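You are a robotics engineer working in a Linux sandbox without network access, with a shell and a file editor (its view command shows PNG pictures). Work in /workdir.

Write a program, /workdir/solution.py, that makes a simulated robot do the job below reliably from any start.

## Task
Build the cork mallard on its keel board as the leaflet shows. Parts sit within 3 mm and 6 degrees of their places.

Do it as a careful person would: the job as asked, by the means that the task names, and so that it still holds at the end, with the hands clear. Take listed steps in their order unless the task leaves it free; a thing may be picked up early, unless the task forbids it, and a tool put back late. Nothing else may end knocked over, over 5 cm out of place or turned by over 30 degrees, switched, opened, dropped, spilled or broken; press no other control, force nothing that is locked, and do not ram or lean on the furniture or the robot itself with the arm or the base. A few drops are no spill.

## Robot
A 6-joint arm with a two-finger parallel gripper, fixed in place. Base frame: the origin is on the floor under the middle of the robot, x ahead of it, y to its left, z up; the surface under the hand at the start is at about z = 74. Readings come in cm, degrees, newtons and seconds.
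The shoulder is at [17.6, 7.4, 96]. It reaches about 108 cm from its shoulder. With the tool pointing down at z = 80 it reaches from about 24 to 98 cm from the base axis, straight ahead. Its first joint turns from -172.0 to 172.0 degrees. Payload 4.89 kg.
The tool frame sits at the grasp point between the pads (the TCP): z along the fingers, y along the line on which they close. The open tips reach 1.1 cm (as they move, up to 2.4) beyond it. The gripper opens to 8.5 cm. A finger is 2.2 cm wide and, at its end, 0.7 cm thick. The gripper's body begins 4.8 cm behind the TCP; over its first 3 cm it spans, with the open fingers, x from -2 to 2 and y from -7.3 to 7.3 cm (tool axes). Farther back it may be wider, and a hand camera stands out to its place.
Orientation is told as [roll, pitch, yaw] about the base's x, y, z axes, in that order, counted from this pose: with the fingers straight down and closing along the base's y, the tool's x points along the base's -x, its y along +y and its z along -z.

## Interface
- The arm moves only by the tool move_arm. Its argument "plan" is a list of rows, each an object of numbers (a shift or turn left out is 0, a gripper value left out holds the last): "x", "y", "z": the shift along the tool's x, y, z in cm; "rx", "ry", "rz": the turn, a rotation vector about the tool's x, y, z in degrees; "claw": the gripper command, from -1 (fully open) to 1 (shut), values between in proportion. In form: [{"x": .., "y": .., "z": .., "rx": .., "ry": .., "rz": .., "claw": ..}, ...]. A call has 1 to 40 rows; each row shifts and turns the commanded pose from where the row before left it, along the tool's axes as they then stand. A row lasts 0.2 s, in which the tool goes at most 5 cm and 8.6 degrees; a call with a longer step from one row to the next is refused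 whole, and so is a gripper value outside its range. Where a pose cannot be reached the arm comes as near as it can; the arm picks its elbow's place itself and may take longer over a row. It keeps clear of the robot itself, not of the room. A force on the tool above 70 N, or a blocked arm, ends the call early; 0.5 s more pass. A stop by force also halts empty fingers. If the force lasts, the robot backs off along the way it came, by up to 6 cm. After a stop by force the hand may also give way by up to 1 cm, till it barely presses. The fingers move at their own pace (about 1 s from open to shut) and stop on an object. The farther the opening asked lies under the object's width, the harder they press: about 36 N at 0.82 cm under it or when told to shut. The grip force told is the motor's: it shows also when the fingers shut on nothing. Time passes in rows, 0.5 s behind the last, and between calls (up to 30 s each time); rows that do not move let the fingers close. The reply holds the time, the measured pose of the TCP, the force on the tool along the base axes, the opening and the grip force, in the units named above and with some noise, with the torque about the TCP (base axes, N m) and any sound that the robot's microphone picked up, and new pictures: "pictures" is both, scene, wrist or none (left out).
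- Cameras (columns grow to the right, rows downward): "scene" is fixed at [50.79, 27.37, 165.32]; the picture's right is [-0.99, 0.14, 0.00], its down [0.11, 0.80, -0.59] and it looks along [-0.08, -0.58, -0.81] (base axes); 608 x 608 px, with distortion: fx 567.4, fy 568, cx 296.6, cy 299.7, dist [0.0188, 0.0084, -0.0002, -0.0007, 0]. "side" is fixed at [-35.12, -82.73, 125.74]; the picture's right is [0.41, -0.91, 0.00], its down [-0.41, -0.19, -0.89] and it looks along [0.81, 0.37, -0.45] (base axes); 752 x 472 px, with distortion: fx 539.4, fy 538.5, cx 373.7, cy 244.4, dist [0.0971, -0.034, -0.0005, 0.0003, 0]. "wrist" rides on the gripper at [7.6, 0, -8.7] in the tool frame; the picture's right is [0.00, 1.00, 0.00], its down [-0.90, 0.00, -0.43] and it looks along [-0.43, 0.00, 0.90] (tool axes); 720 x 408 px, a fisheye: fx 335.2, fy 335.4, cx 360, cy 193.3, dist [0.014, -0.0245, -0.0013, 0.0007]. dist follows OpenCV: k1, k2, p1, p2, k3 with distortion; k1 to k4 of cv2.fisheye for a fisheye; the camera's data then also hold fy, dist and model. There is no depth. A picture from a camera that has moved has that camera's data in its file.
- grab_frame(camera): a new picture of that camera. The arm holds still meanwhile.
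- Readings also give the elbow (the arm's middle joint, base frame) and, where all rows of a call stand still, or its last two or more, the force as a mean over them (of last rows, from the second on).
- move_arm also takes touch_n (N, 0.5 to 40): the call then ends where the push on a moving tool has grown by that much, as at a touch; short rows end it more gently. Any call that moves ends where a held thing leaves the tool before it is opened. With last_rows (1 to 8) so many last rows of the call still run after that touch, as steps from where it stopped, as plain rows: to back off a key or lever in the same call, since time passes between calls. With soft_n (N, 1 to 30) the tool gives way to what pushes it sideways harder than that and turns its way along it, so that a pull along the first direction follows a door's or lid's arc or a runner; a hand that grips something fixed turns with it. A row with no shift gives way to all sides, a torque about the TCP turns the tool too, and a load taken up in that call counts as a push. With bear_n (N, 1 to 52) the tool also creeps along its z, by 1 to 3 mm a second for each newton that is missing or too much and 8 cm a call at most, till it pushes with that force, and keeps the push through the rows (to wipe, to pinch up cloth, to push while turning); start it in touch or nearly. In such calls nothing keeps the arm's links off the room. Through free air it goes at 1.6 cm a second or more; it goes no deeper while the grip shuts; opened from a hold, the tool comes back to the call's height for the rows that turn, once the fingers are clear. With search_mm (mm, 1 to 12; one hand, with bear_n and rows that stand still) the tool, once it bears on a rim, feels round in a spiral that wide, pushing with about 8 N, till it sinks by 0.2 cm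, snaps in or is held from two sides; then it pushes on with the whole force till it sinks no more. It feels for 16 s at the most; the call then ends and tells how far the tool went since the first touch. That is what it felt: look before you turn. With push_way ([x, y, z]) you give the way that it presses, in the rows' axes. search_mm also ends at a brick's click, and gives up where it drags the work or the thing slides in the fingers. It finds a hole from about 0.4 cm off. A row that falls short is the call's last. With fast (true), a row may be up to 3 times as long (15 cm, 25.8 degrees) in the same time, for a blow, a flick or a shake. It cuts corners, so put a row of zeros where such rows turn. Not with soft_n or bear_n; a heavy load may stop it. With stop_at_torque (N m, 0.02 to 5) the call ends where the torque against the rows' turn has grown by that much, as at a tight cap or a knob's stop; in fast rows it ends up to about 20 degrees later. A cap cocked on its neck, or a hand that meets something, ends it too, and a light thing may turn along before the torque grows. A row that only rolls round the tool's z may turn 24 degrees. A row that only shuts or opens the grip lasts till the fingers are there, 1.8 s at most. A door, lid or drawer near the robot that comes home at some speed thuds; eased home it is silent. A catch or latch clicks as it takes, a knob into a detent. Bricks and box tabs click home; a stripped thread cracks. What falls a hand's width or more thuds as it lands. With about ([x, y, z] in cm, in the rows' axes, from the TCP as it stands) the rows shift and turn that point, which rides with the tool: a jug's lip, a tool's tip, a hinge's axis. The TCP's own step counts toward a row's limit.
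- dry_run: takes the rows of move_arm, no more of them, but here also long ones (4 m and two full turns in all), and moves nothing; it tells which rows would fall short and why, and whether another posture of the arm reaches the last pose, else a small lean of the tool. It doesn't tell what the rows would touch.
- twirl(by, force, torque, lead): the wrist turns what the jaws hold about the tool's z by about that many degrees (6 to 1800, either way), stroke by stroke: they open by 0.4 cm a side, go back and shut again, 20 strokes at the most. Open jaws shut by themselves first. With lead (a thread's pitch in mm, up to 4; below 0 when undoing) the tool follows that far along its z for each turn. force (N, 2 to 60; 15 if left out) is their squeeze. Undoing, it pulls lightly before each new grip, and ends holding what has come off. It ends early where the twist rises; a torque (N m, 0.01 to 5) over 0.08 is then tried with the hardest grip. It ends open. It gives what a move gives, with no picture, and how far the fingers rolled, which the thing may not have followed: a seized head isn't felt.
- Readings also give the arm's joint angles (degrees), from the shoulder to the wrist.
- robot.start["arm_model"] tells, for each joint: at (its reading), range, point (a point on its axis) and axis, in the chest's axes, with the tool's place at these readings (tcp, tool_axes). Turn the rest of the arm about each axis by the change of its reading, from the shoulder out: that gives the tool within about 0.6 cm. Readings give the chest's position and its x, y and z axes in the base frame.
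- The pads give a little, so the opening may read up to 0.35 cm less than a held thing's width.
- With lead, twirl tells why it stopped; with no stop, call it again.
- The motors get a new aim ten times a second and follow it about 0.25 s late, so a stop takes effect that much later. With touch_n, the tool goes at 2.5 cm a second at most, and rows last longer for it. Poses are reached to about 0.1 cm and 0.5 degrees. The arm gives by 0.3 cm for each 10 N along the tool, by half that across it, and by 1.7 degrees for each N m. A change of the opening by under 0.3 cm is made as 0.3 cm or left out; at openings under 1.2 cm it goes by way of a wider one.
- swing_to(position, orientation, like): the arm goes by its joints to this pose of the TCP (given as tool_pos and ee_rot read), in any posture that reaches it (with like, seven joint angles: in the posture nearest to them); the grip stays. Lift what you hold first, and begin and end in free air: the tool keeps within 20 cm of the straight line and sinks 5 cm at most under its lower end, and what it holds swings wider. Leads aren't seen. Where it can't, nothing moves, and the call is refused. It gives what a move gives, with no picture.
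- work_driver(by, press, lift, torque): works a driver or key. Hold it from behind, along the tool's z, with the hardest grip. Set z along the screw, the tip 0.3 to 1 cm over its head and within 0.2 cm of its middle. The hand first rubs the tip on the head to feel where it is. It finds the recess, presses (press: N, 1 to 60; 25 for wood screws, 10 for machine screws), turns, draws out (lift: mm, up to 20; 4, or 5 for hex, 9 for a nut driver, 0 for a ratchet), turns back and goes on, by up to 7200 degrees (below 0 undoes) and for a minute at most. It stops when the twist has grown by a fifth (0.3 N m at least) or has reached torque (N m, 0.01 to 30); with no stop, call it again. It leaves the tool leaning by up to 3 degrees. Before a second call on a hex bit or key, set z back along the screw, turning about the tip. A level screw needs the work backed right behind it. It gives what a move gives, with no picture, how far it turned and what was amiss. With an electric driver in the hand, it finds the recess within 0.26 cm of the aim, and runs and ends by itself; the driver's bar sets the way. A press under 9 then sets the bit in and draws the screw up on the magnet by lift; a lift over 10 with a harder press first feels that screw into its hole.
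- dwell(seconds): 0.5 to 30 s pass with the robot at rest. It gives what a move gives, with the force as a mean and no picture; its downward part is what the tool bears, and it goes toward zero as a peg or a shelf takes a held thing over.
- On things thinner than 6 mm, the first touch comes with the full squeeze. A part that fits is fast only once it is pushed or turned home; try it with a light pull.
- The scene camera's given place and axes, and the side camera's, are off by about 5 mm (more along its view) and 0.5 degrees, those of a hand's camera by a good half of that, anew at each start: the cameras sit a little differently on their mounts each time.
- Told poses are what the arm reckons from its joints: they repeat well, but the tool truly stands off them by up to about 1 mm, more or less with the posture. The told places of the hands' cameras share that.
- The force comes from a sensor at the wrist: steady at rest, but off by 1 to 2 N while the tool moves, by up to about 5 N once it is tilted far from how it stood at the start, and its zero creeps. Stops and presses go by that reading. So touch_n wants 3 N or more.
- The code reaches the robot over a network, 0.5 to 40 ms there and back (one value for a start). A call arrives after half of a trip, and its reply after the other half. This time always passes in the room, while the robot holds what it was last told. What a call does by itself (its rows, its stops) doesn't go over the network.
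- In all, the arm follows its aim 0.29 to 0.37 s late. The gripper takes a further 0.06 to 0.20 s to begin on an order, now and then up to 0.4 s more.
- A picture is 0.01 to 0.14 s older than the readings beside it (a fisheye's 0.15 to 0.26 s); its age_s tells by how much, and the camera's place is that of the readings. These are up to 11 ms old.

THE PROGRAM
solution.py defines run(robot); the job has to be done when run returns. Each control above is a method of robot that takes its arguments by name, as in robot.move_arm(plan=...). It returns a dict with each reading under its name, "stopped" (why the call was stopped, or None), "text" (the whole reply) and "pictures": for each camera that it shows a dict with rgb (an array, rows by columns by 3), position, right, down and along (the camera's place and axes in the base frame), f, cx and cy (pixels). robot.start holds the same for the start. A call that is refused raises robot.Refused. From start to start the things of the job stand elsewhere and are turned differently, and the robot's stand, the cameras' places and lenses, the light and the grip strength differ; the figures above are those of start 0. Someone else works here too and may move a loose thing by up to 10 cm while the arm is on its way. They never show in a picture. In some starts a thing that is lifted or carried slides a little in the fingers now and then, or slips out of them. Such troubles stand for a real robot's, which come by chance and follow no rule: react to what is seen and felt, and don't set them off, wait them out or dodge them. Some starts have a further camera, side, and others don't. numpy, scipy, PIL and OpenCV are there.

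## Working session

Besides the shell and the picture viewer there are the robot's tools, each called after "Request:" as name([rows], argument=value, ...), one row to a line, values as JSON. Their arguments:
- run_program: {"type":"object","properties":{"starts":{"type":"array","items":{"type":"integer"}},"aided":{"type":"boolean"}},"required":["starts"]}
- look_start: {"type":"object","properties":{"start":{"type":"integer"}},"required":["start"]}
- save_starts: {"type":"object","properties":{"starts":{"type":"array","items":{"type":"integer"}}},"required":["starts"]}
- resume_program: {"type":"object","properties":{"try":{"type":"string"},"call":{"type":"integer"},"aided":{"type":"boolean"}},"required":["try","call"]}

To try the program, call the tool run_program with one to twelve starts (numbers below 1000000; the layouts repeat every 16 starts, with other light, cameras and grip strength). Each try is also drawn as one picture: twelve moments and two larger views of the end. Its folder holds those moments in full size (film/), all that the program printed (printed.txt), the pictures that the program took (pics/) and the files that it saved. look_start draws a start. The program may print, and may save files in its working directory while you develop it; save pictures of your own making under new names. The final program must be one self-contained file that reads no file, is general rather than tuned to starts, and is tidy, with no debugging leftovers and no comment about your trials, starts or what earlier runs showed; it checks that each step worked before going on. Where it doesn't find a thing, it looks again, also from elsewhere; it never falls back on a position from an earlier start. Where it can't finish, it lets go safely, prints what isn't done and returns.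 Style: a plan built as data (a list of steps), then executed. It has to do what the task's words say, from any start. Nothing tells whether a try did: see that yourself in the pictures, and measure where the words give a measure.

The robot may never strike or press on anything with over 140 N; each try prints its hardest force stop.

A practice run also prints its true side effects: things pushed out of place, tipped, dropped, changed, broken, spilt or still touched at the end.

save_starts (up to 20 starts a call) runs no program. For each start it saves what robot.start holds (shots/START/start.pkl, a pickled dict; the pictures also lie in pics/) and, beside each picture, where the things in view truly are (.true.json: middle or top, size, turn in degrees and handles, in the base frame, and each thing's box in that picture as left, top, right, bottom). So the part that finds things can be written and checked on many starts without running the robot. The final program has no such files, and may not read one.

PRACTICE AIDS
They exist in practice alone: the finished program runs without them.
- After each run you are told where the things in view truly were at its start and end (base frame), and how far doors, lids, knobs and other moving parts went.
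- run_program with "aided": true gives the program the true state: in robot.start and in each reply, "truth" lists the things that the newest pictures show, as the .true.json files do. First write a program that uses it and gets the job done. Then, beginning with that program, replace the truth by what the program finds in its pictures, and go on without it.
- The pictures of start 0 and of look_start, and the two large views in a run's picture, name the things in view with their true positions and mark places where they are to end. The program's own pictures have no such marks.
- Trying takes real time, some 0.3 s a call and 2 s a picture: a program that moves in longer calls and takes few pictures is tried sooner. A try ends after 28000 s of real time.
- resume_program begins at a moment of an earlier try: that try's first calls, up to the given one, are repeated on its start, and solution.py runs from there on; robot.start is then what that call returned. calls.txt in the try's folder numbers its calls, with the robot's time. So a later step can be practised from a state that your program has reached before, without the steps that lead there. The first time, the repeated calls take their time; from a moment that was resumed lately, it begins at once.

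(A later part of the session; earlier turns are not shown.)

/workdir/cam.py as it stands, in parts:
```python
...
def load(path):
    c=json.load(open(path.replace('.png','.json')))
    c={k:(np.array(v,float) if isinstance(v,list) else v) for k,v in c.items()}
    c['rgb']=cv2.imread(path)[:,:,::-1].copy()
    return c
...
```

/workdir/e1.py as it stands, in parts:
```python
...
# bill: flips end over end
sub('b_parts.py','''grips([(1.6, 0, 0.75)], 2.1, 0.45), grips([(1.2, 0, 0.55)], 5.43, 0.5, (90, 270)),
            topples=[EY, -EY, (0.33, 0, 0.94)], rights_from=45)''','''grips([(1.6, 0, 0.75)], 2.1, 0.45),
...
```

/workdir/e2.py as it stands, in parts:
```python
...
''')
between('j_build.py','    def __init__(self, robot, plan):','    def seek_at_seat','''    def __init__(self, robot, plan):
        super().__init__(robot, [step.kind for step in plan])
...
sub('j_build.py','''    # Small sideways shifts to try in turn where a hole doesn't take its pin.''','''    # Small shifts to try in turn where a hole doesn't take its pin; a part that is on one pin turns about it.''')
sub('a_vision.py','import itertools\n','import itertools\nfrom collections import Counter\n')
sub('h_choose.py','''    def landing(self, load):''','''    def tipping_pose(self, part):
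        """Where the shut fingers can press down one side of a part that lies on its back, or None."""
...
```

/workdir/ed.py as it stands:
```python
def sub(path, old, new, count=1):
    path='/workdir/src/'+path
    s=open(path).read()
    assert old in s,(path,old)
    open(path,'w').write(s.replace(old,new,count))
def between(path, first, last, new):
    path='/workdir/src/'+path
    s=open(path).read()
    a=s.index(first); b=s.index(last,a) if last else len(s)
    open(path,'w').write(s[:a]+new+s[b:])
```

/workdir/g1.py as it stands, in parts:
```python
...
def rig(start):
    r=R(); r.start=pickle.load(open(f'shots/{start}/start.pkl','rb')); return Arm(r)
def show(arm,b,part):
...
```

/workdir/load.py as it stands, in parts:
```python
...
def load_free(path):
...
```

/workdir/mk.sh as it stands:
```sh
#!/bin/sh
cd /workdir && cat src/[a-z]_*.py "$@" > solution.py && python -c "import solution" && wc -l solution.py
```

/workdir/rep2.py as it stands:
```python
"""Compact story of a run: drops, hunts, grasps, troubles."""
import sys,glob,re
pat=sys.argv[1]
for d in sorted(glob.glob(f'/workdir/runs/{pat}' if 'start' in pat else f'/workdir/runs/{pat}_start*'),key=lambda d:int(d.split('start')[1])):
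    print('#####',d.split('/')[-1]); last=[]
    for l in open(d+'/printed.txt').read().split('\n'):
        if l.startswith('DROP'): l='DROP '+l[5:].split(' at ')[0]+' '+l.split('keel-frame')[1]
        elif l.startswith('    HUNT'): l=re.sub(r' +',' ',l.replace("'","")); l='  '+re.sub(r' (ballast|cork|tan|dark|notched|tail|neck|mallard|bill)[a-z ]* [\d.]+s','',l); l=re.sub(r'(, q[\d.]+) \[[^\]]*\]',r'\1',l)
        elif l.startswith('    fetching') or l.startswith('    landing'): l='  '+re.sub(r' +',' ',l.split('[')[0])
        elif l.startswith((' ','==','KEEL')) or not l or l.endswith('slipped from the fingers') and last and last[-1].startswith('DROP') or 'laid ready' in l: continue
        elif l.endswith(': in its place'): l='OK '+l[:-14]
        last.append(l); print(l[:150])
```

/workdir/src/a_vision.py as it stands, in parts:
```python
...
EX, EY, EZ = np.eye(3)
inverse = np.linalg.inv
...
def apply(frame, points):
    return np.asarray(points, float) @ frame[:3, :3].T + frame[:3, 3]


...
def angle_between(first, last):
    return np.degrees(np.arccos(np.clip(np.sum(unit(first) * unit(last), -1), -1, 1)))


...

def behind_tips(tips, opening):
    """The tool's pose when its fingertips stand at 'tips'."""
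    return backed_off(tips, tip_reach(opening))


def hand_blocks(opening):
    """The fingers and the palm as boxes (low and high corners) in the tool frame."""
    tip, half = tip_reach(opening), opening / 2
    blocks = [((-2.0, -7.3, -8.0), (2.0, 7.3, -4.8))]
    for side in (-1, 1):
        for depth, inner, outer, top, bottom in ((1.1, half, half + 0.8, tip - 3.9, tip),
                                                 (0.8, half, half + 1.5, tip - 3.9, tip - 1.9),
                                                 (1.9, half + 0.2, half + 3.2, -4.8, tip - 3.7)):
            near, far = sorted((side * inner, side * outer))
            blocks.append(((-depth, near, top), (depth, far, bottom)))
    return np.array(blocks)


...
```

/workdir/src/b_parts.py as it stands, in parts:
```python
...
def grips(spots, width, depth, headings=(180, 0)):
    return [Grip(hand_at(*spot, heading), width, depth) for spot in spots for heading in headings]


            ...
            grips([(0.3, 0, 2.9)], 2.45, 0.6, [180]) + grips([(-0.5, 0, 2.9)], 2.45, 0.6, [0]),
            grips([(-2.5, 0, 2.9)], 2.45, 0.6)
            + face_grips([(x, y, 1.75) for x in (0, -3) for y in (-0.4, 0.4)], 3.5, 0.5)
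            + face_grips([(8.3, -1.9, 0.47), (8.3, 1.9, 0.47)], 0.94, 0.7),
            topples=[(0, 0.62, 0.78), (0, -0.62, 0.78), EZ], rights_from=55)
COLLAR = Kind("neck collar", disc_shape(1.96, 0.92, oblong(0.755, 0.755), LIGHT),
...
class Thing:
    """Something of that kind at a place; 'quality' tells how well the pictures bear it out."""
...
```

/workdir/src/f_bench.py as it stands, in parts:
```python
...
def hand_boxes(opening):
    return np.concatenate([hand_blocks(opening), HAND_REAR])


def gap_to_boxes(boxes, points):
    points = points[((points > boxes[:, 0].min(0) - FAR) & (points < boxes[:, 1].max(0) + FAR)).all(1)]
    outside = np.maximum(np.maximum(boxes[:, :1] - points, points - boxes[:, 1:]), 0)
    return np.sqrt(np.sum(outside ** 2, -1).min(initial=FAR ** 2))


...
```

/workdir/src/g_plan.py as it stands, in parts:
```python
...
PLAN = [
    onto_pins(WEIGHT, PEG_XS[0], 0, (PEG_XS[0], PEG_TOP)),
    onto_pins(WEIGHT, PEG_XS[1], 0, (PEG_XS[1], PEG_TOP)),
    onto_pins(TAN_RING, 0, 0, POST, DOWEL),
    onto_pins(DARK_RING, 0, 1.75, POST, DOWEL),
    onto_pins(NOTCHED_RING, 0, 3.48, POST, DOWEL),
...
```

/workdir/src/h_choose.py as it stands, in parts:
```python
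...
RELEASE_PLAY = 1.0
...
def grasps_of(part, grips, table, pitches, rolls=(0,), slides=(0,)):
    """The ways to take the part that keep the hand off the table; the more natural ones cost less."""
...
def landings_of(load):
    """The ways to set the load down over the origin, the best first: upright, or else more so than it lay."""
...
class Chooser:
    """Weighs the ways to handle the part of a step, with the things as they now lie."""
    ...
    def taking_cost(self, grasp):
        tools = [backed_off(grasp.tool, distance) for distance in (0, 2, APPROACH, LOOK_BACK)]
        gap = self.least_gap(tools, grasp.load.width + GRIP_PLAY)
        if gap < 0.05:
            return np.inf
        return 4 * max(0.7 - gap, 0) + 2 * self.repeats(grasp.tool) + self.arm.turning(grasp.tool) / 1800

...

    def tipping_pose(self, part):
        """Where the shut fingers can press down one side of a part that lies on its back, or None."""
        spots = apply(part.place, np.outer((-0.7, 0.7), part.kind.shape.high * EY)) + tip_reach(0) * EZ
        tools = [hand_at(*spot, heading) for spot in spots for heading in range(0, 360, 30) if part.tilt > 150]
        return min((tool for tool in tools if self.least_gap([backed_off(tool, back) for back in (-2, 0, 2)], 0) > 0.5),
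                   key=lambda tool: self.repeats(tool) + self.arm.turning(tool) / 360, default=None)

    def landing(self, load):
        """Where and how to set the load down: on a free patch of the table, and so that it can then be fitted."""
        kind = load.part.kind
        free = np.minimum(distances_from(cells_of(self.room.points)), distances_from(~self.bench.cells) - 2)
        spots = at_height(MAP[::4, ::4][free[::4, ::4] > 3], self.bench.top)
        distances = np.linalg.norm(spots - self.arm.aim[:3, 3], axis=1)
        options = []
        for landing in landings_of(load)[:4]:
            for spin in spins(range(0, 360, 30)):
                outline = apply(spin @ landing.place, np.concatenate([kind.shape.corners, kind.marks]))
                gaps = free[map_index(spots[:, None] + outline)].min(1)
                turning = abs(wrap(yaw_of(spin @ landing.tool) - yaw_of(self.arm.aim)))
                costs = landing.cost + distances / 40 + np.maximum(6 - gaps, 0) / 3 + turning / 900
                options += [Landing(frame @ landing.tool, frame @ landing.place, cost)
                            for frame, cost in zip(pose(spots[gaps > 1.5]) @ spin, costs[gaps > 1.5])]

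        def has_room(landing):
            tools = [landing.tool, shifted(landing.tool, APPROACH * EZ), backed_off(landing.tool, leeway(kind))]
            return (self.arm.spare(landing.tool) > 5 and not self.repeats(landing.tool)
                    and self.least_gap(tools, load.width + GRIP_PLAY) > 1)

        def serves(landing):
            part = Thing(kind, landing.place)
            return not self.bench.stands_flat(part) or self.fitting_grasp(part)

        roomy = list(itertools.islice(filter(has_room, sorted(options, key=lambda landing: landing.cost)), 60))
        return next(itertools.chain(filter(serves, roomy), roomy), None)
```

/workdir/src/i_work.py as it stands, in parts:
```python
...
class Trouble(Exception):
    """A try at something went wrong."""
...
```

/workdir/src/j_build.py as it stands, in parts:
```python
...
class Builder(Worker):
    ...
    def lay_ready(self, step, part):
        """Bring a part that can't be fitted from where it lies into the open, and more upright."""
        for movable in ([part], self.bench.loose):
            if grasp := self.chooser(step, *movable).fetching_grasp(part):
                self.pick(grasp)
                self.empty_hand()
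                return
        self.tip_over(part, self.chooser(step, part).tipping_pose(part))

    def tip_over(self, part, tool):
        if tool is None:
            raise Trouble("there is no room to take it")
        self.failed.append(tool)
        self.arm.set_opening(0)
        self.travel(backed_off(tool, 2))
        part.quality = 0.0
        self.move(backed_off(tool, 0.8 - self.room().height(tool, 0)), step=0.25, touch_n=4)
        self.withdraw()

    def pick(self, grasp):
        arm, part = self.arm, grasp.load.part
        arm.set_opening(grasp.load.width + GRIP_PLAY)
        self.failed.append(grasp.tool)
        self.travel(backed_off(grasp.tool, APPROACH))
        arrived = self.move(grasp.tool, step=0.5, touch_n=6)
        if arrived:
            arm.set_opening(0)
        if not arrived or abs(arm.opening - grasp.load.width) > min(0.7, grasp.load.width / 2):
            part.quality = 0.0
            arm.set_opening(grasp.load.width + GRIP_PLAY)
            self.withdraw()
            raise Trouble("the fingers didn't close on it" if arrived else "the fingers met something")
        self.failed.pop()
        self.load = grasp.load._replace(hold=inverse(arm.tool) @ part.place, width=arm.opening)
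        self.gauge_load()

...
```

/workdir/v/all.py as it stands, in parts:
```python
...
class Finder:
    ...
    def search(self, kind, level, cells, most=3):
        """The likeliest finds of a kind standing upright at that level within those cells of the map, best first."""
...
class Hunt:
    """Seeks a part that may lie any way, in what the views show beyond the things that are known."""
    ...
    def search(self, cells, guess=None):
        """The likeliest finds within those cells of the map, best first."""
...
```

View /workdir/v/m.png

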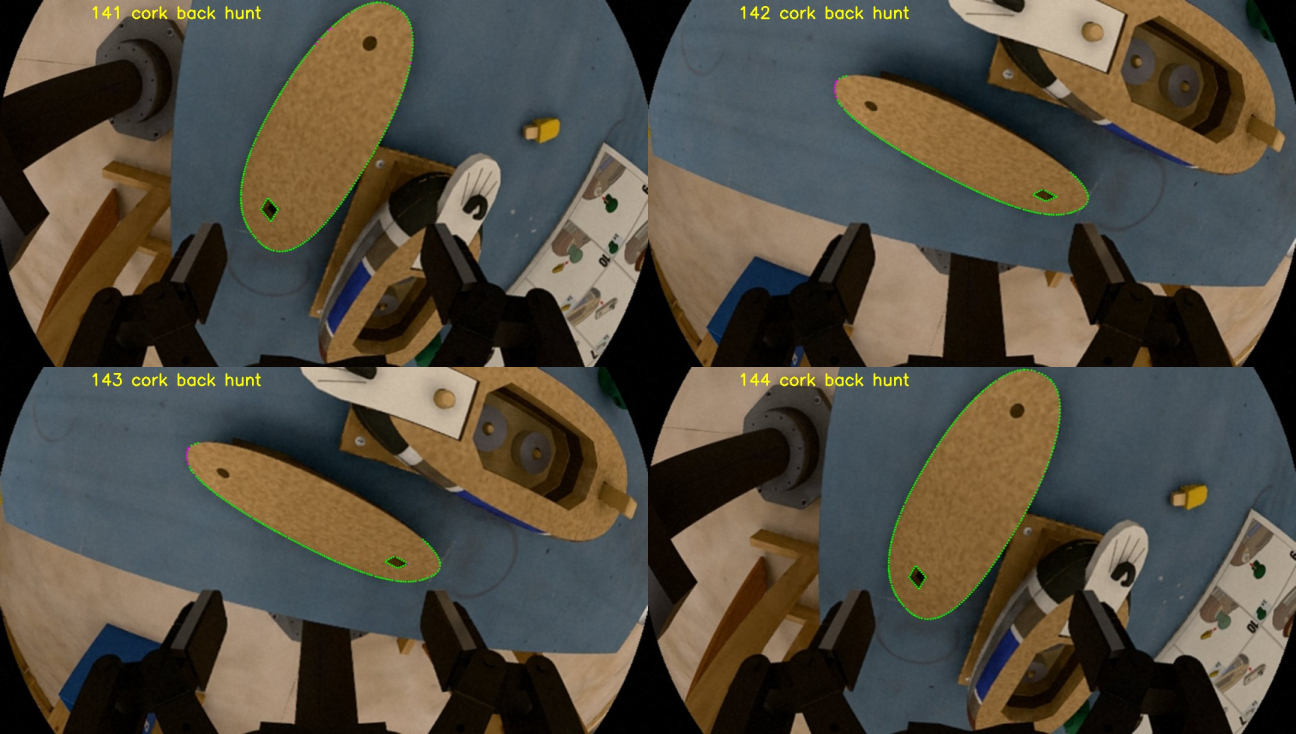

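```bash
cd /workdir && python rep2.py 013_start7 | head -30; grep "touch_n" runs/013_start7/printed.txt | cut -c1-200
```

```text
##### 013_start7
   HUNT1 low-0.1 [q0.90 [ 57.25 -31.03 75.65] yaw-151 tilt178, q0.73 yaw-151 tilt2] o3
   HUNT2 low-0.1 [q0.89 [ 57.25 -31.03 75.68] yaw-151 tilt178, q0.71 yaw-151 tilt2] o6
   fetching_grasp 0.4s None 
   fetching_grasp 0.4s None 
   HUNT3 low-0.1 [q0.90 [ 57.26 -31.05 75.68] yaw-151 tilt178, q0.72 yaw-151 tilt2] o11
   HUNT4 low-0.1 [q0.91 [ 57.27 -31.03 75.7 ] yaw-151 tilt178, q0.49 yaw-151 tilt2] o14
   fetching_grasp 0.4s None 
   fetching_grasp 0.4s None 
   HUNT5 low-0.1 [q0.87 [ 57.23 -31.05 75.64] yaw-151 tilt178, q0.72 yaw-151 tilt2] o19
   HUNT6 low-0.1 [q0.91 [ 57.25 -31.03 75.67] yaw-151 tilt178, q0.74 yaw-151 tilt2] o22
   fetching_grasp 0.4s None 
   fetching_grasp 0.4s None 
   HUNT7 low-0.1 [q0.90 [ 57.27 -31.01 75.69] yaw-151 tilt178, q0.45 yaw-152 tilt11] o27
   HUNT8 low-0.1 [q0.90 [ 57.25 -31.03 75.67] yaw-151 tilt178, q0.74 yaw-151 tilt2] o30
   fetching_grasp 0.4s None 
   fetching_grasp 0.4s None 
   HUNT9 low-0.1 [q0.91 [ 57.26 -31.05 75.67] yaw-151 tilt178, q0.74 yaw-151 tilt2] o35
   HUNT10 low-0.1 [q0.91 [ 57.25 -31.05 75.67] yaw-151 tilt178, q0.73 yaw-151 tilt2] o38
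   fetching_grasp 0.4s None 
   fetching_grasp 0.4s None 
   HUNT11 low-0.1 [q0.90 [ 57.38 -31.26 75.67] yaw-151 tilt178, q0.45 yaw-151 tilt8] o43
   HUNT12 low-0.1 [q0.91 [ 57.37 -31.24 75.69] yaw-151 tilt178, q0.73 yaw-151 tilt2] o46
   fetching_grasp 0.4s None 
   fetching_grasp 0.4s None 
   HUNT13 low-0.1 [q0.91 [ 57.38 -31.24 75.68] yaw-151 tilt178, q0.74 yaw-151 tilt2] o51
   HUNT14 low-0.1 [q0.89 [ 57.37 -31.24 75.67] yaw-151 tilt178, q0.37 yaw29 tilt171] o54
   fetching_grasp 0.4s None 
   fetching_grasp 0.4s None 
   HUNT15 low-0.1 [q0.89 [ 57.38 -31.26 75.66] yaw-151 tilt178, q0.73 yaw-151 tilt2] o59
      m 20 t678 [55.66, -27.91, 79.86] [-0.1, 0.1, -30.2] d[-0.03 -0.01  2.69] [-0.   0.1 -0.2] F[ 1.1 -0.6  1.5] w0.0 {'touch_n': 4} stopped in row 11: the force on the tool changed by as much  
      m 20 t717 [59.03, -34.06, 79.8] [0.0, 0.2, -60.1] d[-0.03 -0.04  2.63] [ 0.2  0.1 -0.1] F[ 0.5 -1.3  2.5] w0.0 {'touch_n': 4} stopped in row 11: the force on the tool changed by as much  
      m 20 t757 [55.65, -27.92, 79.83] [-0.1, 0.2, -59.9] d[-0.04 -0.02  2.66] [0.1 0.2 0.1] F[ 1.1 -1.   1.4] w0.0 {'touch_n': 4} stopped in row 11: the force on the tool changed by as much  
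      m 20 t801 [55.64, -27.88, 79.78] [-0.3, 0.0, -89.9] d[-0.05  0.03  2.61] [-0.   0.3  0.1] F[ 1.1 -0.6  1.4] w0.0 {'touch_n': 4} stopped in row 11: the force on the tool changed by as much  
      m 20 t845 [55.7, -27.95, 79.69] [-0.2, -0.3, -119.9] d[ 0.01 -0.02  2.52] [-0.2  0.3  0.1] F[ 0.8 -0.7  0.9] w0.0 {'touch_n': 4} stopped in row 11: the force on the tool changed by as much  
      m 20 t886 [55.81, -28.1, 79.87] [-0.1, -0.3, 150.0] d[-0.01  0.01  2.7 ] [ 0.2  0.2 -0. ] F[0.6 0.3 1.8] w0.0 {'touch_n': 4} stopped in row 10: the force on the tool changed by as much  
      m 20 t925 [55.79, -28.06, 79.83] [-0.2, -0.3, 179.9] d[-0.02  0.06  2.66] [ 0.2  0.3 -0.1] F[ 0.9 -0.1  1. ] w0.0 {'touch_n': 4} stopped in row 11: the force on the tool changed by as much  
      m 20 t968 [55.78, -28.09, 79.8] [-0.1, -0.1, -150.0] d[-0.04  0.05  2.63] [ 0.   0.1 -0. ] F[-0.3 -1.4  1.9] w0.0 {'touch_n': 4} stopped in row 11: the force on the tool changed by as much  
      m 20 t1010 [56.11, -28.69, 79.8] [0.0, 0.4, 0.0] d[ 0.01 -0.01  2.63] [0.  0.4 0. ] F[ 0.4 -0.3  0.6] w0.0 {'touch_n': 4} stopped in row 11: the force on the tool changed by as much  
      m 20 t1054 [56.12, -28.79, 79.85] [0.2, 0.2, 29.8] d[-0.02 -0.05  2.68] [ 0.1  0.3 -0.2] F[-0.2  0.   0.9] w0.0 {'touch_n': 4} stopped in row 11: the force on the tool changed by as much  
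      m 20 t1096 [56.42, -29.18, 79.84] [0.1, 0.0, 119.9] d[0.   0.02 2.67] [-0.   0.1 -0.1] F[-0.2 -0.5  1.1] w0.0 {'touch_n': 4} stopped in row 11: the force on the tool changed by as much  
      m 20 t1136 [56.45, -29.17, 79.79] [0.4, 0.1, 89.7] d[0.03 0.02 2.62] [-0.1  0.4 -0.3] F[ 1.  -0.3  1.9] w0.0 {'touch_n': 4} stopped in row 11: the force on the tool changed by as much  
      m 20 t1178 [56.39, -29.21, 79.84] [0.1, 0.3, -30.0] d[-0.03  0.    2.67] [ 0.2  0.2 -0. ] F[0.  0.1 1.9] w0.0 {'touch_n': 4} stopped in row 10: the force on the tool changed by as much  
      m 20 t1222 [56.38, -29.2, 79.85] [-0.3, 0.3, -60.1] d[-0.03  0.    2.68] [ 0.1  0.4 -0.1] F[-0.2 -1.   1.9] w0.0 {'touch_n': 4} stopped in row 10: the force on the tool changed by as much  
      m 20 t1262 [56.41, -29.23, 79.79] [-0.3, 0.2, -90.0] d[-0.01 -0.01  2.62] [0.2 0.3 0. ] F[ 0.5 -0.4  1. ] w0.0 {'touch_n': 4} stopped in row 11: the force on the tool changed by as much  
      m 20 t1308 [56.41, -29.16, 78.35] [0.0, -0.1, -120.0] d[-0.04  0.06  1.18] [-0.1  0.1  0. ] F[-0.3 -0.3  1.4] w0.0 {'touch_n': 4} stopped in row 16: the force on the tool changed by as much  
```

```bash
cd /workdir && cat > e3.py <<'E'
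from ed import *
between('h_choose.py','    def tipping_pose(self, part):','    def landing(self, load):','')
between('j_build.py','        self.tip_over(part, self.chooser','    def pick(self, grasp):','''        raise Trouble("there is no room to take it")

''')
sub('b_parts.py','''            grips([(-2.5, 0, 2.9)], 2.45, 0.6)
''','''            grips([(-2.5, 0, 2.9)], 2.45, 0.6) + grips([(-9.0, 0, 0.15)], 7.0, 0.7)
''')
between('a_vision.py','def behind_tips','def hand_blocks','')
E
python e3.py && cat > t7.py <<'E'
from g1 import *
for f in ('012_start7/free14','013_start7/free37'):
    kind,V,mount,b,cells=load_free('runs/'+f+'.pkl')
    part=Hunt(kind,V,mount,b).search(cells)[0]; b.loose=[t for t in b.loose if t.kind is not kind]+[part]
    print(part.tilt); show(rig(7),b,part)
E
timeout 300 python t7.py
```

```text
177.70713014262583
grasp 1.1s cost20.4 lean2 w7.0 at[-9.   -0.   -0.78] landing cost19.8 lean33 heldtilt147 resttilt142 [ 25.72 -65.84  77.4 ]
141.60708221458717
grasp 7.4s cost31.3 lean38 w7.0 at[-9.    0.   -0.78] landing cost25.8 lean33 heldtilt147 resttilt142 [ 25.72 -65.84  77.4 ]
```

```bash
cd /workdir && cat > t8.py <<'E'
from g1 import *
kind,V,mount,b,cells=load_free('runs/012_start7/free14.pkl')
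part=Hunt(kind,V,mount,b).search(cells)[0]; b.loose=[t for t in b.loose if t.kind is not kind]+[part]
c=Chooser(rig(7),b,PLAN[6],[part],[])
for g in grasps_of(part,kind.spare_grips[2:4],b.top,range(-180,180,9)):
    if g.load.depth<.6: continue
    l=landings_of(g.load)
    clear=gap_to_boxes(hand_boxes(g.load.width + RELEASE_PLAY), apply(g.load.hold, part.kind.shape.skin))
    print(f'{g.cost:.1f} lean{angle_between(g.tool[:3,2],-EZ):.0f} z{inverse(g.load.hold)[:3,2]} clear{clear:.2f} take{c.taking_cost(g):.1f}',[(round(x.cost,1),round(Thing(kind,x.place).tilt)) for x in l[:2]])
E
timeout 300 python t8.py
```

```text
0.8 lean2 z[-0. -0.  1.] clear0.50 take0.1 [(np.float64(18.8), 142), (np.float64(18.8), 142)]
1.4 lean11 z[-0.16  0.    0.99] clear0.49 take0.1 [(np.float64(18.9), 142), (np.float64(18.9), 142)]
2.0 lean20 z[-0.31  0.    0.95] clear0.48 take0.1 [(np.float64(19.1), 142), (np.float64(19.1), 142)]
2.6 lean29 z[-0.45  0.    0.89] clear0.47 take0.1 [(np.float64(19.5), 142), (np.float64(19.5), 142)]
3.2 lean38 z[-0.59  0.    0.81] clear0.35 take0.1 [(np.float64(19.9), 142), (np.float64(19.9), 142)]
3.8 lean47 z[-0.71  0.    0.71] clear0.24 take0.1 [(np.float64(21.0), 142), (np.float64(21.0), 142)]
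4.1 lean52 z[ 0.81 -0.    0.59] clear0.62 take0.1 [(np.float64(20.6), 142), (np.float64(20.6), 142)]
3.5 lean43 z[ 0.71 -0.    0.71] clear0.56 take0.1 [(np.float64(20.1), 142), (np.float64(20.1), 142)]
2.9 lean34 z[ 0.59 -0.    0.81] clear0.52 take0.1 [(np.float64(19.6), 142), (np.float64(19.6), 142)]
2.3 lean25 z[ 0.45 -0.    0.89] clear0.49 take0.1 [(np.float64(19.3), 142), (np.float64(19.3), 142)]
1.7 lean16 z[ 0.31 -0.    0.95] clear0.49 take0.1 [(np.float64(19.0), 142), (np.float64(19.0), 142)]
1.1 lean7 z[ 0.16 -0.    0.99] clear0.50 take0.1 [(np.float64(18.9), 142), (np.float64(18.9), 142)]
1.1 lean2 z[-0. -0.  1.] clear0.50 take0.0 [(np.float64(18.8), 142), (np.float64(18.8), 142)]
1.4 lean7 z[0.16 0.   0.99] clear0.50 take0.0 [(np.float64(18.9), 142), (np.float64(18.9), 142)]
2.0 lean16 z[ 0.31 -0.    0.95] clear0.49 take0.0 [(np.float64(19.0), 142), (np.float64(19.0), 142)]
2.6 lean25 z[ 0.45 -0.    0.89] clear0.49 take0.0 [(np.float64(19.3), 142), (np.float64(19.3), 142)]
3.2 lean34 z[ 0.59 -0.    0.81] clear0.52 take0.0 [(np.float64(19.6), 142), (np.float64(19.6), 142)]
3.8 lean43 z[ 0.71 -0.    0.71] clear0.56 take0.0 [(np.float64(20.1), 142), (np.float64(20.1), 142)]
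4.4 lean52 z[0.81 0.   0.59] clear0.62 take0.0 [(np.float64(20.6), 142), (np.float64(20.6), 142)]
4.1 lean47 z[-0.71 -0.    0.71] clear0.00 take0.0 [(np.float64(21.0), 142), (np.float64(21.0), 142)]
3.5 lean38 z[-0.59  0.    0.81] clear0.24 take0.0 [(np.float64(19.9), 142), (np.float64(19.9), 142)]
2.9 lean29 z[-0.45  0.    0.89] clear0.47 take0.0 [(np.float64(19.5), 142), (np.float64(19.5), 142)]
2.3 lean20 z[-0.31  0.    0.95] clear0.48 take0.0 [(np.float64(19.1), 142), (np.float64(19.1), 142)]
1.7 lean11 z[-0.16 -0.    0.99] clear0.49 take0.0 [(np.float64(18.9), 142), (np.float64(18.9), 142)]
```

```bash
cd /workdir && python - <<'E'
from ed import *
sub('b_parts.py','(0, -0.62, 0.78), EZ], rights_from=55)','(0, -0.62, 0.78), EZ], rights_from=70)')
E
timeout 300 python t7.py; timeout 300 python t8.py | grep "lean52"; ./mk.sh dev.py shim.py
```

```text
177.70713014262583
grasp 1.0s cost15.0 lean52 w7.0 at[-9.75 -0.   -0.4 ] landing cost11.3 lean56 heldtilt70 resttilt0 [ 27.83 -65.1   73.97]
141.60708221458717
grasp 6.0s cost19.3 lean55 w7.0 at[-9.75 -0.13 -0.39] landing cost11.2 lean56 heldtilt70 resttilt0 [ 27.83 -65.1   73.97]
4.1 lean52 z[ 0.81 -0.    0.59] clear0.62 take0.1 [(np.float64(10.2), 0), (np.float64(20.6), 142)]
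4.4 lean52 z[0.81 0.   0.59] clear0.62 take0.0 [(np.float64(10.2), 0), (np.float64(20.6), 142)]
2167 solution.py
```

Request:
resume_program(try="012_start7", call=290)

```text
start 7: the program ran to its end; ended at 1325 s after 239 calls; force stops 0; side effects: none; picture: runs/014_start7/film.png
truly, at the start (base frame, cm): ballast weight middle [61.7, -56.1, 74.7], turned 93.0 degrees; ballast weight middle [28.0, -45.2, 74.7], turned 35.0 degrees; tan cork ring middle [24.6, -61.6, 74.9], turned -134.0 degrees; dark cork ring middle [89.8, -30.5, 74.9], turned -47.0 degrees; notched cork ring middle [35.4, -70.5, 74.9], turned -131.0 degrees; tail board middle [39.8, -40.2, 75.5], turned 43.0 degrees; cork back middle [63.1, -23.9, 75.8], turned -133.0 degrees; neck collar middle [49.7, -36.6, 74.4], turned -164.0 degrees; mallard head middle [55.6, -68.2, 76.9], turned 114.0 degrees; bill middle [78.1, -42.8, 74.9], turned -21.0 degrees
truly, at the end (base frame, cm): ballast weight middle [55.0, -49.7, 78.9], turned 15.0 degrees; ballast weight middle [58.5, -46.1, 78.9], turned 160.0 degrees; tan cork ring middle [56.6, -48.1, 79.1], turned -135.0 degrees; dark cork ring middle [56.5, -48.1, 80.9], turned -135.0 degrees; notched cork ring middle [56.6, -48.2, 82.6], turned -135.0 degrees; tail board middle [64.6, -40.2, 83.9], turned -135.0 degrees; cork back middle [40.2, -56.7, 75.6], turned -114.0 degrees; neck collar middle [37.1, -53.0, 74.4], turned 177.0 degrees; mallard head middle [55.6, -68.2, 76.9], turned 114.0 degrees; bill middle [78.1, -42.8, 74.9], turned -21.0 degrees; keel board middle [56.6, -48.1, 80.9], turned -135.0 degrees
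.2  0.2] F[-0.3 -0.4  1.4] w8.53   
    HUNT28 cork back 2.1s low-0.1 ['q0.90 [ 40.26 -56.74  75.68] yaw-114 tilt178', 'q0.41 [ 40.24 -56.52  78.18] yaw-112 tilt5'] o104
    fitting_grasp 0.0s None 
    fetching_grasp 3.5s None 
    fetching_grasp 3.4s None 
cork back: there is no room to take it
== cork back cpu 157
      m  2 t1265 [40.16, -56.66, 90.27] [0.1, -0.2, -29.8] d[-0.1   0.08  0.06] [-0.  -0.2  0.2] F[-0.3 -0.4  1.3] w8.53   
      m 12 t1269 [40.16, -56.66, 90.27] [0.0, -0.1, -119.9] d[-0.1   0.08  0.06] [-0.1  0.   0.1] F[-0.2 -0.6  0.8] w8.53   
      m 12 t1274 [40.16, -56.67, 90.26] [-0.1, -0.1, 150.0] d[-0.1   0.07  0.05] [ 0.1  0.  -0. ] F[ 0.7 -0.9  0.4] w8.53   
    HUNT29 cork back 1.9s low-0.1 ['q0.91 [ 40.26 -56.74  75.68] yaw-114 tilt178', 'q0.73 [ 40.21 -56.84  79.18] yaw-114 tilt2'] o107
    fitting_grasp 0.0s None 
    fetching_grasp 3.2s None 
    fetching_grasp 3.0s None 
cork back: there is no room to take it
== cork back cpu 166
      m  2 t1284 [40.16, -56.67, 90.27] [-0.1, -0.1, 150.1] d[-0.1   0.07  0.05] [0.1 0.  0.1] F[ 0.3 -0.5  0.3] w8.53   
      m 12 t1288 [40.16, -56.66, 90.26] [0.0, -0.1, -120.0] d[-0.1   0.08  0.04] [-0.1  0.1  0. ] F[ 0.1 -1.1  1. ] w8.53   
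      m 12 t1293 [40.16, -56.66, 90.26] [0.0, -0.2, -30.3] d[-0.1   0.08  0.04] [-0.1 -0.2 -0.3] F[ 0.1 -0.7  1.6] w8.53   
    HUNT30 cork back 1.5s low-0.1 ['q0.89 [ 40.26 -56.74  75.67] yaw-114 tilt178', 'q0.40 [ 40.17 -56.5   77.86] yaw-112 tilt6'] o110
    fitting_grasp 0.0s None 
    fetching_grasp 3.4s None 
    fetching_grasp 3.3s None 
cork back: there is no room to take it
== cork back cpu 175
      m  2 t1303 [40.16, -56.66, 90.26] [0.0, -0.2, -30.3] d[-0.1   0.08  0.05] [-0.1 -0.2 -0.3] F[ 0.1 -0.7  1.6] w8.53   
      m 12 t1308 [40.22, -56.71, 90.25] [0.1, 0.2, -119.9] d[-0.04  0.03  0.04] [ 0.1 -0.2  0.1] F[ 0.1 -0.4  1.5] w8.53   
      m 12 t1312 [40.21, -56.71, 90.24] [-0.1, 0.2, 150.1] d[-0.05  0.03  0.03] [-0.  -0.2  0.1] F[ 0.3 -0.3  1.1] w8.53   
    HUNT31 cork back 2.2s low-0.1 ['q0.89 [ 40.27 -56.73  75.66] yaw-114 tilt178', 'q0.71 [ 40.21 -56.82  79.15] yaw-114 tilt2'] o113
    fitting_grasp 0.0s None 
    fetching_grasp 3.6s None 
    fetching_grasp 3.4s None 
cork back: there is no room to take it
      m  9 t1325 [40.25, -56.69, 106.01] [-0.1, 0.2, 150.2] d[-0.01  0.05  0.04] [-0.  -0.2  0.2] F[ 0.25 -0.08  1.55] w8.53   
Not fitted: cork back, neck collar, mallard head, bill
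KEEL 56.74 -47.94 78.17 -134.73 clock 1324.8 cpu 185
```

```bash
cd /workdir && sed -n 12,75p runs/014_start7/printed.txt | grep -v "stock" | cut -c1-215; python rep2.py 014_start7 | head -50
```

```text
      m  2 t658 [57.24, -31.08, 90.17] [-0.1, -0.2, 150.1] d[-0.02 -0.05 -0.04] [0.2 0.1 0.1] F[1.3 0.2 1.4] w8.47   
      m 12 t662 [57.24, -31.08, 90.2] [-0.1, 0.1, -120.1] d[-0.02 -0.05 -0.01] [ 0.1  0.  -0.1] F[0.4 0.2 1.7] w8.47   
      m 12 t666 [57.24, -31.08, 90.2] [0.0, 0.0, -30.2] d[-0.02 -0.05 -0.01] [-0.   0.  -0.2] F[ 0.9 -1.3  1.2] w8.47   
    HUNT2 cork back 2.8s low-0.1 ['q0.91 [ 57.26 -31.02  75.7 ] yaw-151 tilt178', 'q0.73 [ 57.15 -31.08  79.2 ] yaw-151 tilt2'] o6
    fitting_grasp 0.0s None 
    fetching_grasp 0.7s cost15.04 lean52 [ 65.9  -26.26  78.23] grip [-9.75  0.   -0.4 ] [  -0. -126.    0.]
      m 19 t676 [68.62, -24.79, 80.67] [0.2, 51.8, 29.0] d[-0.03 -0.05 -0.03] [0.2 0.1 0. ] F[ 0.6 -1.9  0.4] w8.47   
      m  9 t678 [65.86, -26.29, 78.26] [0.2, 51.7, 29.0] d[-0.04 -0.03  0.03] [ 0.2 -0.   0. ] F[ 1.3 -2.1  1.2] w8.47 {'touch_n': 6}  
      m  2 t681 [65.87, -26.29, 78.22] [0.1, 51.7, 28.9] d[-0.03 -0.03 -0.01] [ 0.2 -0.  -0. ] F[ 0.86 -1.54  1.05] w0.0   
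      m  2 t683 [65.87, -26.29, 78.22] [0.0, 51.7, 28.9] d[-0.03 -0.03 -0.01] [ 0.1 -0.1  0.1] F[ 0.26 -1.12  0.25] w8.53   
      m  4 t685 [69.99, -24.0, 81.88] [0.1, 51.7, 28.9] d[-0.04 -0.02 -0.06] [ 0.2 -0.  -0. ] F[ 1.  -1.7  0.6] w8.53   
cork back: the fingers didn't close on it
== cork back cpu 9
      m 12 t688 [57.24, -31.05, 92.98] [0.0, 0.1, 29.7] d[-0.02 -0.03  0.01] [-0.   0.1 -0.3] F[0.67 0.04 1.47] w8.53   
      m 12 t692 [57.24, -31.05, 92.98] [0.0, 0.2, -60.0] d[-0.02 -0.03  0.01] [ 0.2  0.1 -0. ] F[1.2 0.  0.8] w8.53   
      m 12 t696 [57.24, -31.06, 92.99] [-0.1, -0.1, -150.3] d[-0.02 -0.04  0.02] [ 0.   0.1 -0.3] F[ 1.4 -0.1  1.3] w8.53   
    refine cork back q0.21 colour0.09 mid[-0.06  0.1   0.  ] [-0.06  0.1   0.  ] [ 0.   0.  -0.2] o9
    refine cork back q0.21 colour0.07 mid[-0.01  0.15 -0.08] [-0.05  0.17 -0.07] [0.7 1.2 0.6] o10
    HUNT3 cork back 2.1s low-0.1 ['q0.91 [ 55.11 -33.38  75.69] yaw-141 tilt178', 'q0.76 [ 55.01 -33.44  79.18] yaw-141 tilt2'] o11
      m  2 t702 [55.11, -33.42, 90.24] [-0.1, -0.1, -150.2] d[ 0.   -0.04  0.02] [ 0.   0.1 -0.2] F[0.9 0.5 1.4] w8.53   
      m 12 t706 [55.09, -33.43, 90.25] [-0.1, 0.2, -60.2] d[-0.02 -0.05  0.03] [ 0.1  0.2 -0.2] F[ 1.7 -0.8  1.7] w8.53   
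      m 12 t710 [55.11, -33.43, 90.27] [-0.1, 0.1, 30.1] d[ 0.   -0.05  0.05] [-0.1  0.   0.1] F[ 0.7 -0.8  1. ] w8.53   
    HUNT4 cork back 2.6s low-0.1 ['q0.90 [ 55.09 -33.39  75.68] yaw-141 tilt178', 'q0.45 [ 54.8  -33.47  78.61] yaw-142 tilt6'] o14
    fitting_grasp 0.0s None 
    fetching_grasp 0.6s cost15.06 lean52 [ 62.71 -27.13  78.2 ] grip [-9.75 -0.   -0.4 ] [  -0. -126.    0.]
      m 13 t718 [65.07, -25.17, 80.68] [0.0, 52.0, 39.2] d[-0.07 -0.05  0.01] [ 0.1  0.3 -0.1] F[ 0.9 -2.2  0.6] w8.53   
      m  9 t721 [62.68, -27.15, 78.21] [0.0, 52.0, 39.2] d[-0.03 -0.02  0.01] [ 0.1  0.3 -0.1] F[ 1.7 -1.3  0.1] w8.53 {'touch_n': 6}  
      m  2 t722 [62.71, -27.14, 78.18] [0.0, 52.1, 39.2] d[-0.   -0.01 -0.02] [ 0.1  0.4 -0.1] F[ 1.61 -1.44  1.05] w2.04  stopped in row 2: the held thing left the tool; the commande 
      m  2 t724 [62.71, -27.13, 78.16] [0.0, 52.0, 39.2] d[ 0.    0.01 -0.02] [ 0.1 -0.1  0. ] F[ 0.95 -2.37  1.01] w8.53   
      m  4 t726 [66.42, -24.15, 81.89] [0.0, 52.0, 39.2] d[ 0.04 -0.    0.02] [ 0.1 -0.1  0. ] F[ 0.9 -2.   0.6] w8.53   
cork back: the fingers didn't close on it
== cork back cpu 16
      m 13 t729 [55.08, -33.39, 93.02] [-0.1, 0.0, 29.9] d[-0.01 -0.    0.05] [-0.1 -0.  -0.1] F[ 0.72 -0.34  0.71] w8.47   
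      m 12 t733 [55.08, -33.38, 92.96] [-0.1, 0.0, -60.2] d[-0.01  0.01 -0.01] [-0.   0.1 -0.2] F[ 0.2 -0.6  0.5] w8.53   
      m 12 t738 [55.07, -33.37, 92.97] [-0.2, 0.1, -150.1] d[-0.02  0.02 -0.  ] [ 0.2  0.  -0.1] F[ 1.3 -0.8  0.8] w8.53   
    refine cork back q0.32 colour0.17 mid[-0.06  0.1   0.  ] [-0.06  0.1   0.  ] [ 0.   0.  -0.1] o17
    refine cork back q0.33 colour0.16 mid[-0.03  0.09  0.03] [-0.05  0.11  0.03] [0.7 0.7 0.3] o18
    HUNT5 cork back 2.5s low-0.1 ['q0.91 [ 52.57 -34.85  75.69] yaw-135 tilt178', 'q0.76 [ 52.48 -34.91  79.17] yaw-135 tilt2'] o19
      m  2 t744 [52.55, -34.85, 90.23] [-0.2, 0.1, -150.0] d[-0.02  0.    0.01] [0.2 0.  0. ] F[1.1 0.3 1.6] w8.47   
      m 12 t748 [52.58, -34.84, 90.24] [-0.1, 0.0, -60.1] d[0.01 0.01 0.02] [-0.   0.1 -0.1] F[1.  0.  0.7] w8.53   
      m 12 t752 [52.59, -34.83, 90.26] [-0.1, -0.1, 29.9] d[0.02 0.02 0.04] [-0.  -0.1 -0.1] F[0.3 0.3 0.5] w8.53   
    HUNT6 cork back 2.2s low-0.1 ['q0.90 [ 52.54 -34.87  75.67] yaw-135 tilt178', 'q0.72 [ 52.45 -34.93  79.17] yaw-135 tilt2'] o22
    fitting_grasp 0.0s None 
    fetching_grasp 0.6s cost15.06 lean52 [ 59.52 -27.9   78.21] grip [-9.75  0.   -0.4 ] [   0. -126.    0.]
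      m 14 t760 [61.72, -25.67, 80.66] [-0.7, 51.5, 44.3] d[-0.02  0.01 -0.03] [ 0.1 -0.2  0. ] F[ 0.8 -1.4  1. ] w8.47   
      m 10 t763 [59.56, -27.91, 78.27] [-0.7, 51.5, 44.3] d[ 0.04 -0.01  0.06] [ 0.1 -0.2  0. ] F[ 0.8 -1.4  0. ] w8.47 {'touch_n': 6}  
      m  2 t764 [59.58, -27.92, 78.22] [-0.8, 51.6, 44.3] d[ 0.06 -0.02  0.01] [ 0.  -0.2  0.1] F[ 1.1  -1.44  1.13] w2.04  stopped in row 1: the held thing left the tool; the commande 
      m  2 t766 [59.57, -27.87, 78.19] [-0.8, 51.6, 44.3] d[-0.01  0.05 -0.03] [-0.  0.  0.] F[ 1.66 -2.43  0.59] w8.53   
      m  4 t768 [62.91, -24.53, 81.97] [-0.8, 51.6, 44.3] d[0.02 0.05 0.02] [-0.  0.  0.] F[ 1.3 -1.4  0. ] w8.53   
cork back: the fingers didn't close on it
== cork back cpu 24
      m 14 t771 [52.52, -34.87, 92.99] [-0.2, -0.1, 30.0] d[-0.02 -0.    0.02] [-0.1 -0.2 -0. ] F[ 1.5  -0.09  0.31] w8.53   
      m 12 t775 [52.55, -34.86, 93.0] [-0.1, 0.0, 119.8] d[0.01 0.01 0.03] [ 0.  -0.1 -0.2] F[ 1.2 -0.1  1.3] w8.53   
      m 23 t782 [52.56, -34.86, 92.97] [0.1, 0.0, -60.2] d[ 0.02  0.01 -0.  ] [ 0.  -0.1 -0.2] F[ 0.5 -0.2  0.6] w8.53   
    refine cork back q0.29 colour0.15 mid[0.04 0.08 0.  ] [0.04 0.08 0.  ] [0.  0.  0.3] o25
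##### 014_start7
   HUNT1 low-0.1 [q0.91 [ 57.26 -31.03 75.67] yaw-151 tilt178, q0.73 yaw-151 tilt2] o3
   HUNT2 low-0.1 [q0.91 [ 57.26 -31.02 75.7 ] yaw-151 tilt178, q0.73 yaw-151 tilt2] o6
   fetching_grasp 0.7s cost15.04 lean52 
cork back: the fingers didn't close on it
   HUNT3 low-0.1 [q0.91 [ 55.11 -33.38 75.69] yaw-141 tilt178, q0.76 yaw-141 tilt2] o11
   HUNT4 low-0.1 [q0.90 [ 55.09 -33.39 75.68] yaw-141 tilt178, q0.45 yaw-142 tilt6] o14
   fetching_grasp 0.6s cost15.06 lean52 
cork back: the fingers didn't close on it
   HUNT5 low-0.1 [q0.91 [ 52.57 -34.85 75.69] yaw-135 tilt178, q0.76 yaw-135 tilt2] o19
   HUNT6 low-0.1 [q0.90 [ 52.54 -34.87 75.67] yaw-135 tilt178, q0.72 yaw-135 tilt2] o22
   fetching_grasp 0.6s cost15.06 lean52 
cork back: the fingers didn't close on it
   HUNT7 low-0.1 [q0.89 [ 50.21 -36.1 75.66] yaw-129 tilt178, q0.75 yaw-129 tilt2] o27
   HUNT8 low-0.1 [q0.90 [ 50.2 -36.07 75.69] yaw-129 tilt178, q0.73 yaw-129 tilt2] o30
   fetching_grasp 0.6s cost15.05 lean52 
cork back: the fingers didn't close on it
   HUNT9 low-0.1 [q0.91 [ 47.87 -38.96 75.68] yaw-129 tilt178, q0.74 yaw-129 tilt2] o35
   HUNT10 low-0.1 [q0.89 [ 47.86 -38.95 75.68] yaw-129 tilt178, q0.72 yaw-129 tilt2] o38
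   fetching_grasp 0.6s cost15.05 lean52 
cork back: the fingers didn't close on it
   HUNT11 low-0.1 [q0.90 [ 46.78 -41.16 75.68] yaw-119 tilt178, q0.47 yaw-118 tilt174] o43
   HUNT12 low-0.1 [q0.88 [ 46.74 -41.17 75.67] yaw-119 tilt178, q0.70 yaw-119 tilt2] o46
   fetching_grasp 0.7s cost15.06 lean52 
cork back: the fingers didn't close on it
   HUNT13 low-0.1 [q0.89 [ 44.2 -43.98 75.64] yaw-123 tilt178, q0.72 yaw-123 tilt2] o51
   HUNT14 low-0.1 [q0.89 [ 44.18 -43.95 75.68] yaw-123 tilt178, q0.72 yaw-123 tilt2] o54
   fetching_grasp 0.6s cost15.06 lean52 
cork back: the fingers didn't close on it
   HUNT15 low-0.1 [q0.91 [ 42.34 -47.04 75.67] yaw-123 tilt178, q0.74 yaw-123 tilt2] o59
   HUNT16 low-0.1 [q0.90 [ 42.32 -47.02 75.68] yaw-123 tilt178, q0.33 yaw57 tilt171] o62
   fetching_grasp 0.7s cost15.05 lean52 
cork back: the fingers didn't close on it
   HUNT17 low-0.1 [q0.89 [ 40.85 -49.72 75.65] yaw-120 tilt178, q0.72 yaw-120 tilt2] o67
   HUNT18 low-0.1 [q0.90 [ 40.84 -49.71 75.68] yaw-120 tilt178, q0.51 yaw-120 tilt7] o70
   fetching_grasp 0.7s cost17.36 lean52 
cork back: the fingers didn't close on it
   HUNT19 low-0.1 [q0.91 [ 41.2 -53.42 75.69] yaw-116 tilt178, q0.76 yaw-116 tilt2] o75
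   HUNT20 low-0.1 [q0.89 [ 41.17 -53.43 75.68] yaw-116 tilt178, q0.71 yaw-116 tilt2] o78
   fetching_grasp 1.4s cost20.52 lean54 
cork back: the fingers didn't close on it
   HUNT21 low-0.1 [q0.90 [ 40.28 -56.74 75.69] yaw-114 tilt178, q0.50 yaw59 tilt174] o83
   HUNT22 low-0.1 [q0.90 [ 40.26 -56.73 75.68] yaw-114 tilt178, q0.46 yaw-114 tilt11] o86
   fetching_grasp 4.0s None 
   fetching_grasp 4.0s None 
cork back: there is no room to take it
   HUNT23 low-0.1 [q0.90 [ 40.26 -56.73 75.67] yaw-114 tilt178, q0.72 yaw-114 tilt2] o89
   fetching_grasp 3.6s None 
   fetching_grasp 3.5s None 
cork back: there is no room to take it
```

View /workdir/runs/014_start7/film.png

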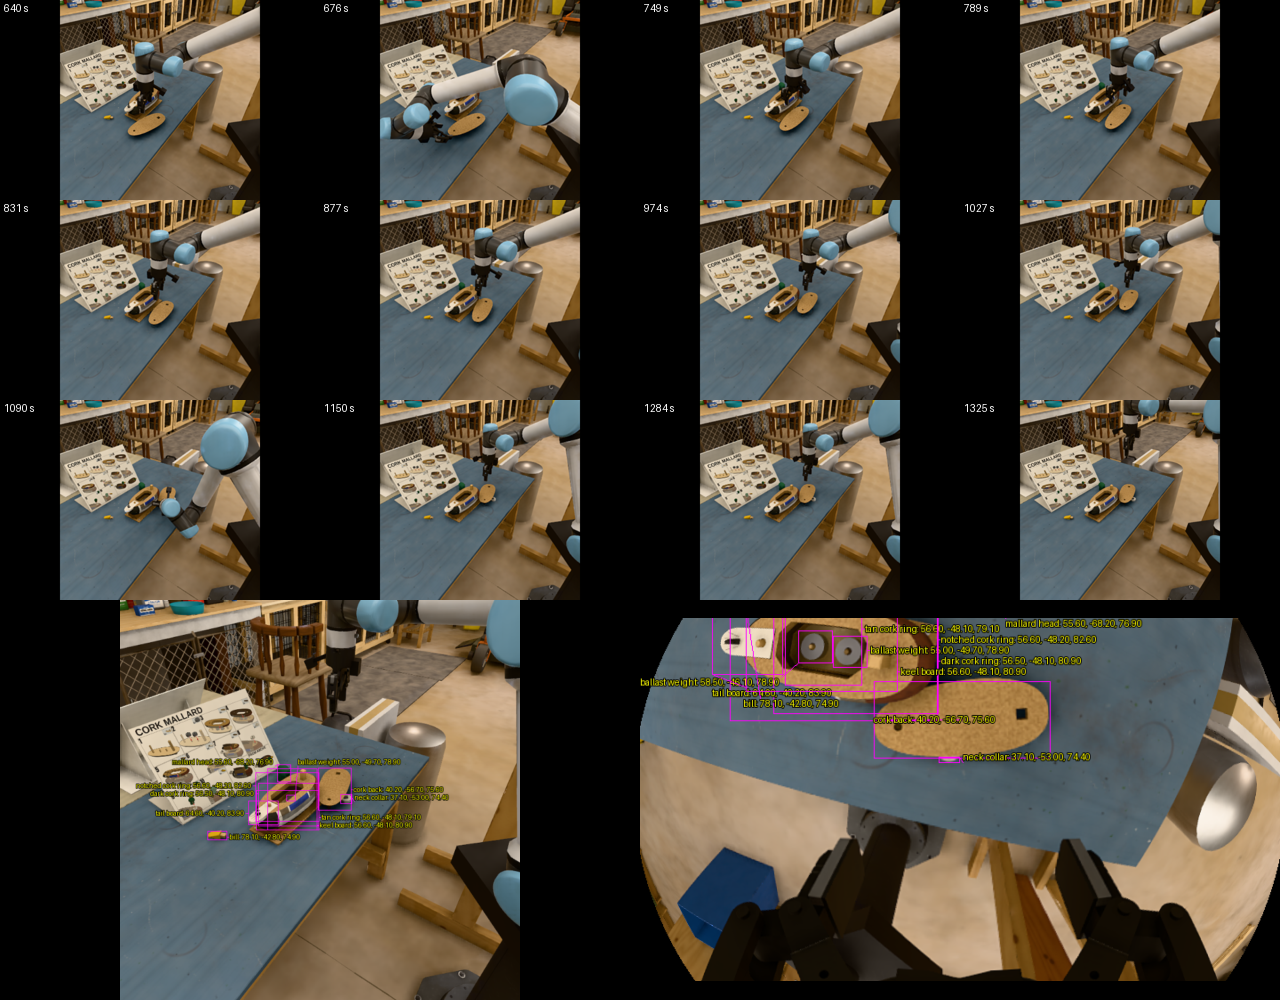

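```bash
cd /workdir && python - <<'E'
from ed import *
sub('b_parts.py',''' + grips([(-9.0, 0, 0.15)], 7.0, 0.7)''','')
sub('b_parts.py','(0, -0.62, 0.78), EZ], rights_from=70)','(0, -0.62, 0.78), EZ], rights_from=55)')
E
python mkshim.py 012_start4 19 && ./mk.sh dev.py shim.py
```

```text
['426 952.0 s move_arm']
2167 solution.py
```

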